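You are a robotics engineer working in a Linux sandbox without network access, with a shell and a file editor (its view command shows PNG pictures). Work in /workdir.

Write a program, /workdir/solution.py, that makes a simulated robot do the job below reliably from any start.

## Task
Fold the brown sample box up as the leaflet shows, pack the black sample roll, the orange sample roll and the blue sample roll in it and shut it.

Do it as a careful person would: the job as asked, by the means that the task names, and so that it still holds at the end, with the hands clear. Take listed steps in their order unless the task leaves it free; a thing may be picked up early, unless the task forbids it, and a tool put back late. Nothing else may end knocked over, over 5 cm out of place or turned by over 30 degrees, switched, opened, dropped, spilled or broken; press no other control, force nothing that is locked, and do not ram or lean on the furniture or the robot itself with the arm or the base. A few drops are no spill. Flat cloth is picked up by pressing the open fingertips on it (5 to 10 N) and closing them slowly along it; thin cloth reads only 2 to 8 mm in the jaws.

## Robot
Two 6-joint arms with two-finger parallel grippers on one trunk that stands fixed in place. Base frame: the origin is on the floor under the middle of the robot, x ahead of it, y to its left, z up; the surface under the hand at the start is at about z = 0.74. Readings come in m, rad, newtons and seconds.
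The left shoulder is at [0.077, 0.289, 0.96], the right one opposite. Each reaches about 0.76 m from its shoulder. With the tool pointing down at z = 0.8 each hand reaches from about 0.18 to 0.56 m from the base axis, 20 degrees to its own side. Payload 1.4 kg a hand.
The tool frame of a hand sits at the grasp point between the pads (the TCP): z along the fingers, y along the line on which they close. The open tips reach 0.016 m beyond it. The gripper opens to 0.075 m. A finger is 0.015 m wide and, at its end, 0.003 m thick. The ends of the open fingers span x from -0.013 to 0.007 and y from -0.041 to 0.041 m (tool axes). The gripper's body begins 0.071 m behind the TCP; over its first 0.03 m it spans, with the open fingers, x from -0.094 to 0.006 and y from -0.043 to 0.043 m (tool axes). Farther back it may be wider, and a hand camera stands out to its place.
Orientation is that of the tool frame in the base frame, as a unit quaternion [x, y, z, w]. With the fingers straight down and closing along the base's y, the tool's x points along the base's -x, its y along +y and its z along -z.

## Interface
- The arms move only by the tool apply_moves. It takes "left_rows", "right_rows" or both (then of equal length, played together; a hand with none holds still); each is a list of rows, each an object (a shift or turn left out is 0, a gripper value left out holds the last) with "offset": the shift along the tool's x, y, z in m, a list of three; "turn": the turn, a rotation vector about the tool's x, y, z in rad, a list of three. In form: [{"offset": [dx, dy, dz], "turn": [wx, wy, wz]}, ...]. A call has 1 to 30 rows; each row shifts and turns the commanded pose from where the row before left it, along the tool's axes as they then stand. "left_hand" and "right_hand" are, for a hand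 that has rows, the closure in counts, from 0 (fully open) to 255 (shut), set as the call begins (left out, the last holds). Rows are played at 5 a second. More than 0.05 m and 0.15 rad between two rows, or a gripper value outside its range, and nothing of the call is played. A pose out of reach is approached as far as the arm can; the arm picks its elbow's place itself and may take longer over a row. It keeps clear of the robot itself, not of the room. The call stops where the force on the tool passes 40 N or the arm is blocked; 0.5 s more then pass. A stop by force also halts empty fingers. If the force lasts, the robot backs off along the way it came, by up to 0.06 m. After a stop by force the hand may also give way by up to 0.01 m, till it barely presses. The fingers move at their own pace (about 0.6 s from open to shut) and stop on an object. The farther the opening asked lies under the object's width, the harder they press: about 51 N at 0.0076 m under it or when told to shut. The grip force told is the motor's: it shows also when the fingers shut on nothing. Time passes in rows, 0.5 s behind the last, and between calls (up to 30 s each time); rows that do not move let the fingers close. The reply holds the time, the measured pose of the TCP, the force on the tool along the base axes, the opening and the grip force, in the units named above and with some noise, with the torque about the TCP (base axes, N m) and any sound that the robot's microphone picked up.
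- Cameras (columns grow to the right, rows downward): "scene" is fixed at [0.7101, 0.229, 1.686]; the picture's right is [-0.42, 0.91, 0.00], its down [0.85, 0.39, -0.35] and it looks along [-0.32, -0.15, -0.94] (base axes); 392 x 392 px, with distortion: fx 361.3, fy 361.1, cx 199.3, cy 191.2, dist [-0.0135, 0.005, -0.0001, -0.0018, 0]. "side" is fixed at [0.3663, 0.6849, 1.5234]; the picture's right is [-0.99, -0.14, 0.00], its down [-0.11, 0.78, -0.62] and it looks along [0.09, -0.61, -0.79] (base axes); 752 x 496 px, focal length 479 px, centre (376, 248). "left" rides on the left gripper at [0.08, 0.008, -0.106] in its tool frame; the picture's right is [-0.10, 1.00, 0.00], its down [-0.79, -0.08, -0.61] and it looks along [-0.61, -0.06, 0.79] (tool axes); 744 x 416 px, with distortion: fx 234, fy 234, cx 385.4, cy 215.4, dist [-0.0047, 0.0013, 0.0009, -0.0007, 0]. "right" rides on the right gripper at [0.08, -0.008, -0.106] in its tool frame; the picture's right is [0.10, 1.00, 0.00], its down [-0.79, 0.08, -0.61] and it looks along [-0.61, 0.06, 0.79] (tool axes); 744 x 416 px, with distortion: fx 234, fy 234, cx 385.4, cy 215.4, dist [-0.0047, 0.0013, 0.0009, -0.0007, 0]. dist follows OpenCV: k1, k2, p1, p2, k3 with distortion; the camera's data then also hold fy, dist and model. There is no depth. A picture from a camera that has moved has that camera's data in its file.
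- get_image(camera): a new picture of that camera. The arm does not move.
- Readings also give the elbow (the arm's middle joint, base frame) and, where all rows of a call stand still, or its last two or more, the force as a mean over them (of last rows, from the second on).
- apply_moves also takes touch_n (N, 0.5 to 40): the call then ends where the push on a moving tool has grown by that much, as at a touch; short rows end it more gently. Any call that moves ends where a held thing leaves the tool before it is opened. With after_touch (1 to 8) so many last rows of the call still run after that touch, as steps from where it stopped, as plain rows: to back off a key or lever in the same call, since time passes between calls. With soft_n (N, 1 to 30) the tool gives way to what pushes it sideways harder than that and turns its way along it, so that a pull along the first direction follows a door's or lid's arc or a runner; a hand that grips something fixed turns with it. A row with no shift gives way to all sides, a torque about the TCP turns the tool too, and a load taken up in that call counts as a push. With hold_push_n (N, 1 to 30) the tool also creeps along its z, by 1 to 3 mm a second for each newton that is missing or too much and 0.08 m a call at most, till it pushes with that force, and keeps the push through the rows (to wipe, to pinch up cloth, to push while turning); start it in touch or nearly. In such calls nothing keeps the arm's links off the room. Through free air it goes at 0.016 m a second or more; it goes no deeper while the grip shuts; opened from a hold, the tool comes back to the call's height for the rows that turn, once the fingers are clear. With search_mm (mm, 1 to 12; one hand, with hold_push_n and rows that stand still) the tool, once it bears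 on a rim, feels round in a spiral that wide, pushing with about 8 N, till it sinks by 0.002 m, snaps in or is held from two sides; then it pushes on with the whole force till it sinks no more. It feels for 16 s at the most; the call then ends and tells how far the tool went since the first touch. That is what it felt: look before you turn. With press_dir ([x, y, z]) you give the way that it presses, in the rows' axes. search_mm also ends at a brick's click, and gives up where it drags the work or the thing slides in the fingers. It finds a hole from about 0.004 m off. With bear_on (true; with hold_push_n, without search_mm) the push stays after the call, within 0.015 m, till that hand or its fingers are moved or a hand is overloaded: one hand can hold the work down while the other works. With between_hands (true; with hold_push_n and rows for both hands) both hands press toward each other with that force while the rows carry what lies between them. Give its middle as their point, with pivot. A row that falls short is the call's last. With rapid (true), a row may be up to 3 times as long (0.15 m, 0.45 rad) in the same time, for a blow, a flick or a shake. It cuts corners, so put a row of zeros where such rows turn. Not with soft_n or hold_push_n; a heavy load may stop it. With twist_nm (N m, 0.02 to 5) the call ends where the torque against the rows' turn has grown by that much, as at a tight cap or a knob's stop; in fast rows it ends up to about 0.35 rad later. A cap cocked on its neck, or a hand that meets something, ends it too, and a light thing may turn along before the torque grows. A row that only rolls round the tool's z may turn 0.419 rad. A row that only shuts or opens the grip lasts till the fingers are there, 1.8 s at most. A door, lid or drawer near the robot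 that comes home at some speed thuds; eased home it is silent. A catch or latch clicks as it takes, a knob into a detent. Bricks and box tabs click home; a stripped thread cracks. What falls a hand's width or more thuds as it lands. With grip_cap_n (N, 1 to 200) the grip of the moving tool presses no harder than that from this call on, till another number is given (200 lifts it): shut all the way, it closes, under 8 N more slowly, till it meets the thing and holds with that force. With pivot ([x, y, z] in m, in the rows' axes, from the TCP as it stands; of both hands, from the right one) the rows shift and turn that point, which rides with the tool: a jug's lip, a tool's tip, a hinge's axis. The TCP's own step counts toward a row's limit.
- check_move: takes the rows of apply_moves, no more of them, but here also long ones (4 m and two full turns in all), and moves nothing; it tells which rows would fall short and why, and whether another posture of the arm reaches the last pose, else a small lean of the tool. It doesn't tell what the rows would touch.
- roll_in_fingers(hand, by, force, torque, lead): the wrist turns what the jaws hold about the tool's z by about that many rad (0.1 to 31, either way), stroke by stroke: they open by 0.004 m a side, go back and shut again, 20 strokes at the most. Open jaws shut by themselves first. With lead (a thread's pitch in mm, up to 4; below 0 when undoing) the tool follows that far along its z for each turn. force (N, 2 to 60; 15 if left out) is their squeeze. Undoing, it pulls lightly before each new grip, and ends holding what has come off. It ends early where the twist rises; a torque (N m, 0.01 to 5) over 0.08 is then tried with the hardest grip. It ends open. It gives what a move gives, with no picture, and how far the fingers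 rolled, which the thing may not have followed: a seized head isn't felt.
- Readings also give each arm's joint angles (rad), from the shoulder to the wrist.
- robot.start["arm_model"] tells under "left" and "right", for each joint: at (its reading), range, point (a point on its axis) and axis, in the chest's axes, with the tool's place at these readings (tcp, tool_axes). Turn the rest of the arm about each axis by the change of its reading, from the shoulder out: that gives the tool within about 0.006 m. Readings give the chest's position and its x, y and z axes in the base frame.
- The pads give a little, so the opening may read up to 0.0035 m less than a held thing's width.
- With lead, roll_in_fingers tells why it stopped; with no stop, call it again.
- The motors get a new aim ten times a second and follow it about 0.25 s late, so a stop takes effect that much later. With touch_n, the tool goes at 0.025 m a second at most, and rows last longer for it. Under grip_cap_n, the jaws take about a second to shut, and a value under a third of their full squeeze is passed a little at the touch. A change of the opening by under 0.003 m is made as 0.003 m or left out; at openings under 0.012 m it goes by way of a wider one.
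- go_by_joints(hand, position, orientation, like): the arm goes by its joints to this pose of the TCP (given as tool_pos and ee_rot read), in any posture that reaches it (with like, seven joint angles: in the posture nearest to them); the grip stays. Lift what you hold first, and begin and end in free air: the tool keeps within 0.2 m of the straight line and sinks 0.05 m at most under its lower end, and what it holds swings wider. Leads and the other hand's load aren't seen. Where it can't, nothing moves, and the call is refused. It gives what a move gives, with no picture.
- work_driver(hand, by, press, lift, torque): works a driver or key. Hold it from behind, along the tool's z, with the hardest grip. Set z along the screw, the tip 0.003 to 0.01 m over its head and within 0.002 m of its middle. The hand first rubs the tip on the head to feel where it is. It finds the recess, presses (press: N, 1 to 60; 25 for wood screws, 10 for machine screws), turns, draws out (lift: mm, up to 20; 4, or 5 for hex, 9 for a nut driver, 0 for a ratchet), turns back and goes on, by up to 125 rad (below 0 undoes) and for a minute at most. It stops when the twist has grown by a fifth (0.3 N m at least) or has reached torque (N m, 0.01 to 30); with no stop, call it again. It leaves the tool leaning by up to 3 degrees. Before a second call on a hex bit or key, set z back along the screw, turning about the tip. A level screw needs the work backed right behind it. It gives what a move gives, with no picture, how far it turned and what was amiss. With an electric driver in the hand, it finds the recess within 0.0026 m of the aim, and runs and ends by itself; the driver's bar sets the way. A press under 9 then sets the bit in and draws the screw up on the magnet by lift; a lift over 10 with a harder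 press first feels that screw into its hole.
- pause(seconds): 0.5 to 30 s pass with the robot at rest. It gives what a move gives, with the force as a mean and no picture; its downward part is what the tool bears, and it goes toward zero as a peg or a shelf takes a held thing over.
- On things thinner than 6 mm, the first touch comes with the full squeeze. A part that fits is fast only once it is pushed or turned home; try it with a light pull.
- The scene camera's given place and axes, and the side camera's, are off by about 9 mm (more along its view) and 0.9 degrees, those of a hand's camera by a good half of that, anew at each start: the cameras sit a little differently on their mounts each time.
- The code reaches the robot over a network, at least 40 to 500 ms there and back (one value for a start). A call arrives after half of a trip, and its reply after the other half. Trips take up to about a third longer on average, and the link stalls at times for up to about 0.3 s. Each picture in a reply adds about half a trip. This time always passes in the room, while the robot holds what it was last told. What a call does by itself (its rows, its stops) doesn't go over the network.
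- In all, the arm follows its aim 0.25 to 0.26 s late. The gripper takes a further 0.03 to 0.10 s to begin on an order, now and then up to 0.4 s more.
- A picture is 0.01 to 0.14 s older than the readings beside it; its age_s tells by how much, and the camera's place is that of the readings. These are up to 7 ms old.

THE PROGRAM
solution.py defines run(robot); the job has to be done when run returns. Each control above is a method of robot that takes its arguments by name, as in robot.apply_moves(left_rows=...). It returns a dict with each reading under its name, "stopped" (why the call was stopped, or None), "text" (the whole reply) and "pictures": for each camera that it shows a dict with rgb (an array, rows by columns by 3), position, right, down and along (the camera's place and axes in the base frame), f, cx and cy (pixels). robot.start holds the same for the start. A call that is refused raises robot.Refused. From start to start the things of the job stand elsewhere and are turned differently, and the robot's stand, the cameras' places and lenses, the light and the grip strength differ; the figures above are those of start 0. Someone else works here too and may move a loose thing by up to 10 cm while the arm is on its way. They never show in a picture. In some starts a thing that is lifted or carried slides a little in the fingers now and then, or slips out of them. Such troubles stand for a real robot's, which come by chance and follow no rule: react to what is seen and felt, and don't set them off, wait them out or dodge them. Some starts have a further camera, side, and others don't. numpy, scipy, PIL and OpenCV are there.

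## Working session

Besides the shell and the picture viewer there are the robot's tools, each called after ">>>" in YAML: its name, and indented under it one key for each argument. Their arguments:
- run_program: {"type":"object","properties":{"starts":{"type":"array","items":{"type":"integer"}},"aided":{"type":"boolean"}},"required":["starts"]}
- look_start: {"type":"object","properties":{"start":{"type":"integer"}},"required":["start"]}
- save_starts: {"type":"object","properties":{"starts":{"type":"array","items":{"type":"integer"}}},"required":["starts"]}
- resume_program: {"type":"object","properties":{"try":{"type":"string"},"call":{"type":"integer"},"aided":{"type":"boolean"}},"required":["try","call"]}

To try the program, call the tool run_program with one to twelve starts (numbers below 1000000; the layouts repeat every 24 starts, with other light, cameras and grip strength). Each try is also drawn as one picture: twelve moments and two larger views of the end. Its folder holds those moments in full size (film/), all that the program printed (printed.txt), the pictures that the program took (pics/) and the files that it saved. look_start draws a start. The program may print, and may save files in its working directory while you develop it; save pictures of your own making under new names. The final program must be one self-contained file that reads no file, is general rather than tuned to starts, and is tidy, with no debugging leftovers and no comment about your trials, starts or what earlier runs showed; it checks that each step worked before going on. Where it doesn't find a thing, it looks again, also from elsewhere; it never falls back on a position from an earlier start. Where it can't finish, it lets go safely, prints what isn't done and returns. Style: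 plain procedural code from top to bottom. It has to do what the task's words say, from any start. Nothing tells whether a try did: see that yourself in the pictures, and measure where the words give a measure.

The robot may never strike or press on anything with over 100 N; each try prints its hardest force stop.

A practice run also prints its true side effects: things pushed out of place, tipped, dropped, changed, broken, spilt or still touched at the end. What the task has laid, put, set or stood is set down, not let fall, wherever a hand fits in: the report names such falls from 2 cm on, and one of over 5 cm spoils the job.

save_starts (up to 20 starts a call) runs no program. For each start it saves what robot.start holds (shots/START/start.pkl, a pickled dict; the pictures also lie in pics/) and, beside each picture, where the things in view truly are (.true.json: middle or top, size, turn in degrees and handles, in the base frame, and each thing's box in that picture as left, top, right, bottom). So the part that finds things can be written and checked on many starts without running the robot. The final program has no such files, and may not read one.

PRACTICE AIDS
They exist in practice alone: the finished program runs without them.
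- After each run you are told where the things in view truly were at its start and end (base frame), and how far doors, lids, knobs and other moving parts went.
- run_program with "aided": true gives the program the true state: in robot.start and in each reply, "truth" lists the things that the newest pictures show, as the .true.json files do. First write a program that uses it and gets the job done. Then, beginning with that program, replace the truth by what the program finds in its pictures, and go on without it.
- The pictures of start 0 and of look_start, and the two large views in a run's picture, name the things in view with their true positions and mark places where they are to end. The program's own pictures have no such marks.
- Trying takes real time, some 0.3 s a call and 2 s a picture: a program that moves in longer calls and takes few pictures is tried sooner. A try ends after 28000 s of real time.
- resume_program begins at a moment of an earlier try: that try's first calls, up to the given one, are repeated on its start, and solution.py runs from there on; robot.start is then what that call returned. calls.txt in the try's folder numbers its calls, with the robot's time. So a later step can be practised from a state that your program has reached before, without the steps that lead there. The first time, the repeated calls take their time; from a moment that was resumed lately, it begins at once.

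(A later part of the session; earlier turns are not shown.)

```bash
cd /workdir; ls; wc -l src/*.py exp/*.py tools/*.py
```

```text
__pycache__
exp
log.pkl
mk
pics
runs
shots
solution.py
src
start0
tools
v
   271 src/a_arm.py
    85 src/b_box.py
   430 src/e_fold.py
   102 src/f_front.py
   183 src/g_lid.py
    60 src/z_dev.py
    24 exp/e1.py
    23 exp/e2.py
    19 exp/e3.py
     9 exp/e4.py
    11 exp/e5.py
    20 exp/e6.py
     6 exp/e7.py
    11 exp/f1.py
     4 exp/f2.py
    16 exp/f3.py
    53 exp/fold.py
    20 exp/g1.py
     9 exp/h1.py
    27 exp/h2.py
     8 exp/h3.py
    10 exp/h4.py
    20 exp/h5.py
    16 exp/h6.py
    18 exp/h7.py
    28 exp/hand.py
   132 exp/lib.py
   139 exp/see.py
     6 exp/side.py
    71 exp/turn.py
    51 exp/two.py
    34 tools/L.py
    19 tools/N.py
    11 tools/cam.py
    49 tools/dry.py
    22 tools/geom.py
    49 tools/kin.py
    18 tools/kin0.py
     6 tools/lg.py
    10 tools/map.py
    21 tools/mont.py
    31 tools/probe.py
    13 tools/r2.py
    29 tools/reachC.py
    24 tools/rect.py
    12 tools/summ.py
    21 tools/t.py
    11 tools/top.py
    15 tools/true.py
  2277 total
```

```bash
cd /workdir; cat src/a_arm.py src/b_box.py
```

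```text
"""Fold a mailer box from its flat blank, pack three rolls in it and shut it."""
from types import SimpleNamespace

import cv2
import numpy as np
from scipy import ndimage
from scipy.spatial.transform import Rotation

TABLE = 0.74
X, Y, Z = np.eye(3)
TIP = np.array([0, 0, 0.016])
SIGN = {'left': 1, 'right': -1}
OTHER = {'left': 'right', 'right': 'left'}

now = SimpleNamespace()


class Stuck(Exception):
    """A step of the job cannot be done."""


# ------------------------------------------------------------------ poses, as 4 x 4 matrices

def sin(degrees):
    return np.sin(np.radians(degrees))


def cos(degrees):
    return np.cos(np.radians(degrees))


def heading(degrees):
    return np.array([cos(degrees), sin(degrees), 0])


def pose_of(position, axes=np.eye(3)):
    pose = np.eye(4)
    pose[:3, :3], pose[:3, 3] = axes, position
    return pose


def shift(x, y=None, z=None):
    return pose_of(x if y is None else (x, y, z))


def spin(axis, degrees, about=(0, 0, 0)):
    axes = Rotation.from_rotvec(np.radians(degrees) * np.asarray(axis)).as_matrix()
    return pose_of(about - axes @ about, axes)


def inverse(pose):
    return np.linalg.inv(pose)


def carried(pose, points):
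    """Points given in a pose's frame, in the outer frame. The pose may be an array of poses."""
    points = np.asarray(points, float)
    place = pose[..., :3, 3] if points.ndim == 1 else pose[..., None, :3, 3]
    return points @ np.swapaxes(pose[..., :3, :3], -1, -2) + place


def turn_between(a, b):
    return Rotation.from_matrix(b[:3, :3] @ a[:3, :3].T).as_rotvec()


def blend(a, b, part):
    axes = Rotation.from_rotvec(turn_between(a, b) * part).as_matrix() @ a[:3, :3]
    return pose_of(a[:3, 3] + (b[:3, 3] - a[:3, 3]) * part, axes)


def lying(x, y, yaw):
    return shift(x, y, TABLE) @ spin(Z, yaw)


def yaw_of(pose):
    return np.degrees(np.arctan2(pose[1, 0], pose[0, 0]))


def downward(yaw, pitch=0, roll=0):
    """Fingers down, camera looking along yaw. Pitch leads the tips away from the camera, roll to the tool's +y."""
    return spin(Z, yaw) @ spin(X, roll) @ spin(Y, 180 - pitch)


def tip_at(point, turn, tip=TIP):
    return shift(point) @ turn @ shift(-np.asarray(tip))


# ------------------------------------------------------------------ the arms' reach

JOINT_LOW = np.array([-2.583, -1.536, 0.035, -1.536, 0.035, -2.059])
JOINT_HIGH = np.array([3.019, 2.059, 3.054, 1.536, 3.107, 2.059])
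JOINT_STIFFNESS = np.array([80, 80, 80, 10, 10, 10])
UPPER_ARM, FOREARM, FOREARM_BEND, WRIST_LINK = 0.264, np.hypot(0.245, 0.06), np.arctan2(0.06, 0.245), 0.074
WRIST = np.array([-0.044, 0, -0.1663])
HULL = np.array([(x, y, z) for x in (-0.094, 0.006) for y in (-0.043, 0.043) for z in (-0.071, -0.101)]
                + [(0.095, y, -0.094) for y in (-0.02, 0.02)] + [(-0.052, y, -0.032) for y in (-0.013, 0.013)])
HAND_BALLS = np.array([(0, 0, 0), (-0.02, 0, -0.04), (-0.07, 0, -0.085), (-0.02, 0, -0.085), (0.08, 0, -0.106),
                       (-0.044, 0, -0.13), WRIST])
BALL_SIZES = np.array([0.02, 0.04, 0.05, 0.05, 0.03, 0.05, 0.06, 0.055, 0.05, 0.06])


def arm_base(hand):
    return np.array([0.06, 0.3 * SIGN[hand], 0.96])


def posture(hand, pose):
    """Joint angles for tool poses, the length of arm to spare, and the middles of balls that cover the arm."""
    wrist = carried(pose, WRIST) - arm_base(hand)
    swing = np.arctan2(wrist[..., 1], wrist[..., 0])
    out = np.stack([np.cos(swing), np.sin(swing), 0 * swing], -1)
    axes = pose[..., :3, :3] * [-1, 1, -1]
    along = np.einsum('...i,...ij->...j', out, axes)
    across = np.einsum('...i,...ij->...j', np.cross(Z, out), axes)
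    lean = np.arctan2(along[..., 2], axes[..., 2, 2])
    far = np.hypot(wrist[..., 0], wrist[..., 1]) - 0.02 + WRIST_LINK * np.sin(lean)
    high = wrist[..., 2] + WRIST_LINK * np.cos(lean)
    span = np.hypot(far, high)
    corner = (UPPER_ARM ** 2 + span ** 2 - FOREARM ** 2) / (2 * UPPER_ARM * span)
    shoulder = np.arctan2(far, high) - np.arccos(np.clip(corner, -1, 1))
    elbow_far, elbow_high = UPPER_ARM * np.sin(shoulder), UPPER_ARM * np.cos(shoulder)
    slope = np.arctan2(elbow_high - high, far - elbow_far) + FOREARM_BEND
    sign = SIGN[hand]
    angles = np.stack([-sign * swing, shoulder, slope - shoulder + np.pi / 2, lean - slope + np.pi / 2,
                       np.pi / 2 - sign * np.arcsin(np.clip(across[..., 2], -1, 1)),
                       sign * np.arctan2(across[..., 0], across[..., 1])], -1)
    elbow = arm_base(hand) + out * (elbow_far[..., None] + 0.02) + Z * elbow_high[..., None]
    knuckle = arm_base(hand) + out * (far[..., None] + 0.02) + Z * high[..., None]
    balls = np.concatenate([carried(pose, HAND_BALLS), np.stack([knuckle, (knuckle + elbow) / 2, elbow], -2)], -2)
    return angles, UPPER_ARM + FOREARM - span, balls


def tool_pose(hand, angles):
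    swing, shoulder, elbow, lean, side, roll = np.degrees(angles)
    sign = SIGN[hand]
    return (shift(arm_base(hand)) @ spin(Z, -sign * swing) @ shift(0.02, 0, 0) @ spin(Y, shoulder)
            @ shift(0, 0, UPPER_ARM) @ spin(Y, elbow - 90) @ shift(0.245, 0, 0.06) @ spin(Y, lean - 90)
            @ shift(0, 0, -WRIST_LINK) @ spin(X, sign * (side - 90)) @ spin(Z, sign * roll) @ spin(Y, 180)
            @ shift(-WRIST))


def ease(hand, pose, balls_near=None, floor=TABLE + 0.003):
    """How easily the arm stands at these poses: 1 with room all round, under 0 not at all."""
    angles, spare, balls = posture(hand, pose)
    hull = carried(pose, HULL)
    wrist = carried(pose, WRIST)
    chest = np.minimum(np.maximum(hull[..., 0] - 0.195, hull[..., 2] - 0.95).min(-1),
                       np.maximum(wrist[..., 0] - 0.215, wrist[..., 2] - 0.975))
    margins = [(np.minimum(angles - JOINT_LOW, JOINT_HIGH - angles).min(-1) - 0.05) / 0.3, (spare - 0.004) / 0.04,
               chest / 0.04, (hull[..., 2].min(-1) - floor) / 0.02, (balls[..., 6, 2] - 0.07 - floor) / 0.02]
    if balls_near is not None:
        margins.append(gap_between(balls, balls_near) / 0.03)
    return np.minimum(np.min(margins, 0), 1)


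def gap_between(balls, others):
    """Least gap between an arm's balls and others, which are rows of x, y, z and size."""
    apart = np.linalg.norm(balls[..., None, :] - others[:, :3], axis=-1)
    return (apart - BALL_SIZES[:, None] - others[:, 3]).min((-1, -2))


def arm_balls(hand, poses):
    balls = posture(hand, poses)[2].reshape(-1, len(BALL_SIZES), 3)
    return np.vstack([np.c_[each, BALL_SIZES] for each in balls])


def give(hand, pose, point=TIP):
    """Each joint's turn for each newton with which a point of the tool pushes."""
    angles = posture(hand, pose)[0]
    here = carried(tool_pose(hand, angles), point)
    levers = np.array([carried(tool_pose(hand, angles + nudge), point) - here for nudge in np.eye(6) * 1e-6]) / 1e-6
    return levers / JOINT_STIFFNESS[:, None]


def loaded(hand, pose, force, point=TIP):
    """The command under which the soft arm, standing at pose, pushes with this force."""
    return tool_pose(hand, posture(hand, pose)[0] + give(hand, pose, point) @ force)


# ------------------------------------------------------------------ moving

def reading(hand):
    axes = Rotation.from_quat(now.reply[hand + '_ee_rot']).as_matrix()
    return pose_of(now.reply[hand + '_tool_pos'], axes)


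def opening(hand):
    return now.reply[hand + '_opening']


def rows_to(start, goal, step, turn_step):
    turn = start[:3, :3].T @ turn_between(start, goal)
    way = goal[:3, 3] - start[:3, 3]
    count = int(np.ceil(max(np.linalg.norm(way) / step, np.linalg.norm(turn) / turn_step, 1e-6)))
    return [{'offset': (way @ blend(start, goal, i / count)[:3, :3] / count).tolist(),
             'turn': (turn / count).tolist()} for i in range(count)]


def move(hand, *poses, step=0.03, turn_step=0.14, width=None, **options):
    """Lead the command through these poses, with the jaws set to width. False if the arm was held up."""
    rows = []
    for pose in poses:
        angles, spare, _ = posture(hand, pose)
        if np.minimum(angles - JOINT_LOW, JOINT_HIGH - angles).min() < 0.02 or spare < 0.001:
            break
        rows += rows_to(now.command[hand], pose, step, turn_step)
        now.command[hand] = pose
    if width is not None:
        options[hand + '_hand'] = int(np.clip(round(255 * (1 - width / 0.075)), 0, 255))
    for first in range(0, len(rows), 30):
        now.reply = now.robot.apply_moves(**{hand + '_rows': rows[first:first + 30]}, **options)
        if now.reply['stopped'] or 'out of reach' in now.reply['text']:
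            now.command.update({each: reading(each) for each in (SIGN if now.reply['stopped'] else [hand])})
            return False
    return now.command[hand] is poses[-1]


def set_jaws(hand, width, squeeze=200, rows=2):
    move(hand, *[now.command[hand]] * rows, width=width, grip_cap_n=squeeze)


def wait(seconds):
    now.reply = now.robot.pause(seconds=seconds)


def trailed(hand, pose, most=12):
    """The command that should bring the tool to pose if it goes on trailing as now, under a load of most newtons."""
    lag = posture(hand, now.command[hand])[0] - posture(hand, reading(hand))[0]
    force = np.linalg.lstsq(give(hand, pose) * JOINT_STIFFNESS[:, None], lag * JOINT_STIFFNESS, rcond=None)[0]
    return tool_pose(hand, posture(hand, pose)[0] + lag * most / max(np.linalg.norm(force), most))


def settle(hand, pose):
    move(hand, pose)
    for _ in range(2):
        read = reading(hand)
        if np.linalg.norm(pose[:3, 3] - read[:3, 3]) > 0.0012 or np.linalg.norm(turn_between(read, pose)) > 0.015:
            move(hand, trailed(hand, pose))


def travel(hand, goal, height=0.83):
    """Through free air: up, over by the joints, by the way that leaves most room, and down."""
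    start = now.command[hand]
    others = arm_balls(OTHER[hand], reading(OTHER[hand]))

    def raised(pose, to):
        poses = np.array([shift(Z * rise) @ pose for rise in np.linspace(0, max(to - pose[2, 3], 0), 8)])
        return poses[max(np.cumprod(ease(hand, poses) > min(0.1, ease(hand, pose) - 0.01)).sum() - 1, 0)]

    def by_joints(a, b):
        a, b = posture(hand, a)[0], posture(hand, b)[0]
        return [tool_pose(hand, each) for each in np.linspace(a, b, int(np.abs(b - a).max() / 0.12) + 2)]

    def worth(way):
        way = np.array(way)
        return min(ease(hand, way, others).min(), 0.4, (carried(way, TIP)[:, 2].min() - height + 0.06) / 0.05)

    ways = []
    for rise in (0, 0.05):
        first, last = raised(start, height + rise), raised(goal, height + rise)
        ways.append(by_joints(first, last))
        for aside in (0.15, 0.3):
            hub = posture(hand, shift(0.34, aside * SIGN[hand], max(0.92, height + rise)) @ downward(0))[0]
            hub[5] = (posture(hand, first)[0][5] + posture(hand, last)[0][5]) / 2
            ways.append(by_joints(first, tool_pose(hand, hub)) + by_joints(tool_pose(hand, hub), last))
    return move(hand, *max(ways, key=lambda way: worth(way) - 0.003 * len(way)), goal, step=0.045)


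def park(hand):
    aside = shift(0.28, 0.38 * SIGN[hand], 0.95) @ downward(0)
    if not np.allclose(now.command[hand], aside):
        travel(hand, aside, 0.88)


# ------------------------------------------------------------------ the blank
# Its frame lies under the middle of the floor, u (x) to the right side wall and v (y) to the lid.

CARD = 0.003


def mirrored(outline):
    return [(-u, v) for u, v in outline[::-1]]


def both_halves(outline):
    return outline + mirrored(outline)


SIDE = [(.0815, -.0832), (.1198, -.0832), (.1198, .0832), (.0815, .0832)]
FRONT_EAR = [(.085, -.0832), (.085, -.1325), (.1085, -.1325), (.118, -.114), (.118, -.0832)]
BACK_EAR = [(.118, .0832), (.118, .109), (.1085, .1285), (.085, .1285), (.085, .0832)]
WING = [(.077, .1295), (.085, .132), (.093, .138), (.1015, .1505), (.107, .164), (.107, .2697), (.077, .280)]
TAB = [(.029, -.169), (.029, -.172), (.061, -.172), (.061, -.169)]

# panel: the panel it hangs on, a point of its crease, the axis it folds up about, its convex pieces
PANELS = {
    'floor': (None, None, None, [both_halves([(.0815, -.0866), (.0815, .0866)])]),
    'right side': ('floor', (.0815, 0), -Y, [SIDE]),
    'left side': ('floor', (-.0815, 0), Y, [mirrored(SIDE)]),
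    'right front ear': ('right side', (.1, -.0832), -X, [FRONT_EAR]),
    'left front ear': ('left side', (-.1, -.0832), -X, [mirrored(FRONT_EAR)]),
    'right back ear': ('right side', (.1, .0832), X, [BACK_EAR]),
    'left back ear': ('left side', (-.1, .0832), X, [mirrored(BACK_EAR)]),
    'front wall': ('floor', (0, -.0866), -X, [both_halves([(.083, -.1247), (.083, -.0866)])]),
    'wall top': ('front wall', (0, -.1247), -X, [both_halves([(.080, -.1315), (.080, -.1247)])]),
    'inner wall': ('wall top', (0, -.1315), -X, [both_halves([(.076, -.169), (.079, -.1315)]), TAB, mirrored(TAB)]),
    'back wall': ('floor', (0, .0866), X, [both_halves([(.0815, .0866), (.0815, .1244)])]),
    'lid': ('back wall', (0, .1244), X, [both_halves([(.077, .1244), (.077, .2875)])]),
    'lid flap': ('lid', (0, .2875), X, [both_halves([(.072, .2875), (.061, .3175)])]),
    'right lid wing': ('lid', (.077, .2), -Y, [WING]),
    'left lid wing': ('lid', (-.077, .2), Y, [mirrored(WING)]),
}


def frame(panel, folds):
    """Where the folds (degrees by panel) take a panel from its place in the flat blank."""
    parent, crease, axis, _ = PANELS[panel]
    if parent is None:
        return np.eye(4)
    return frame(parent, folds) @ spin(axis, folds.get(panel, 0), np.array([*crease, CARD / 2]))


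def rim_of(panel):
    """Points along both edges of a panel's rim, and the rim's direction at each."""
    points, ways = [], []
    for outline in PANELS[panel][3]:
        for a, b in zip(np.array(outline), np.roll(outline, -1, 0)):
            length = np.linalg.norm(b - a)
            count = int(length / 0.005)
            for i in range(count):
                for z in (0, CARD):
                    points.append([*(a + (b - a) * (i + 0.5) / count), z])
                    ways.append([*((b - a) / length), 0])
    return np.array(points), np.array(ways)


RIMS = {panel: rim_of(panel) for panel in PANELS}


def corners(folds, panels=PANELS):
    return np.vstack([carried(frame(panel, folds), [(u, v, z) for outline in PANELS[panel][3] for u, v in outline
                                                    for z in (0, CARD)]) for panel in panels])


def face_of(panel):
    """Points on a panel's rim and all over its face."""
    outline = np.float32(PANELS[panel][3][0])
    grid = [(u, v, CARD / 2) for u in np.arange(-0.12, 0.12, 0.012) for v in np.arange(-0.18, 0.32, 0.012)
            if cv2.pointPolygonTest(outline, (u, v), False) > 0]
    return np.vstack([RIMS[panel][0][::3], *grid])


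FACES = {panel: face_of(panel) for panel in PANELS}


def surface(folds, panels=PANELS):
    return np.vstack([carried(frame(panel, folds), FACES[panel]) for panel in panels])
```

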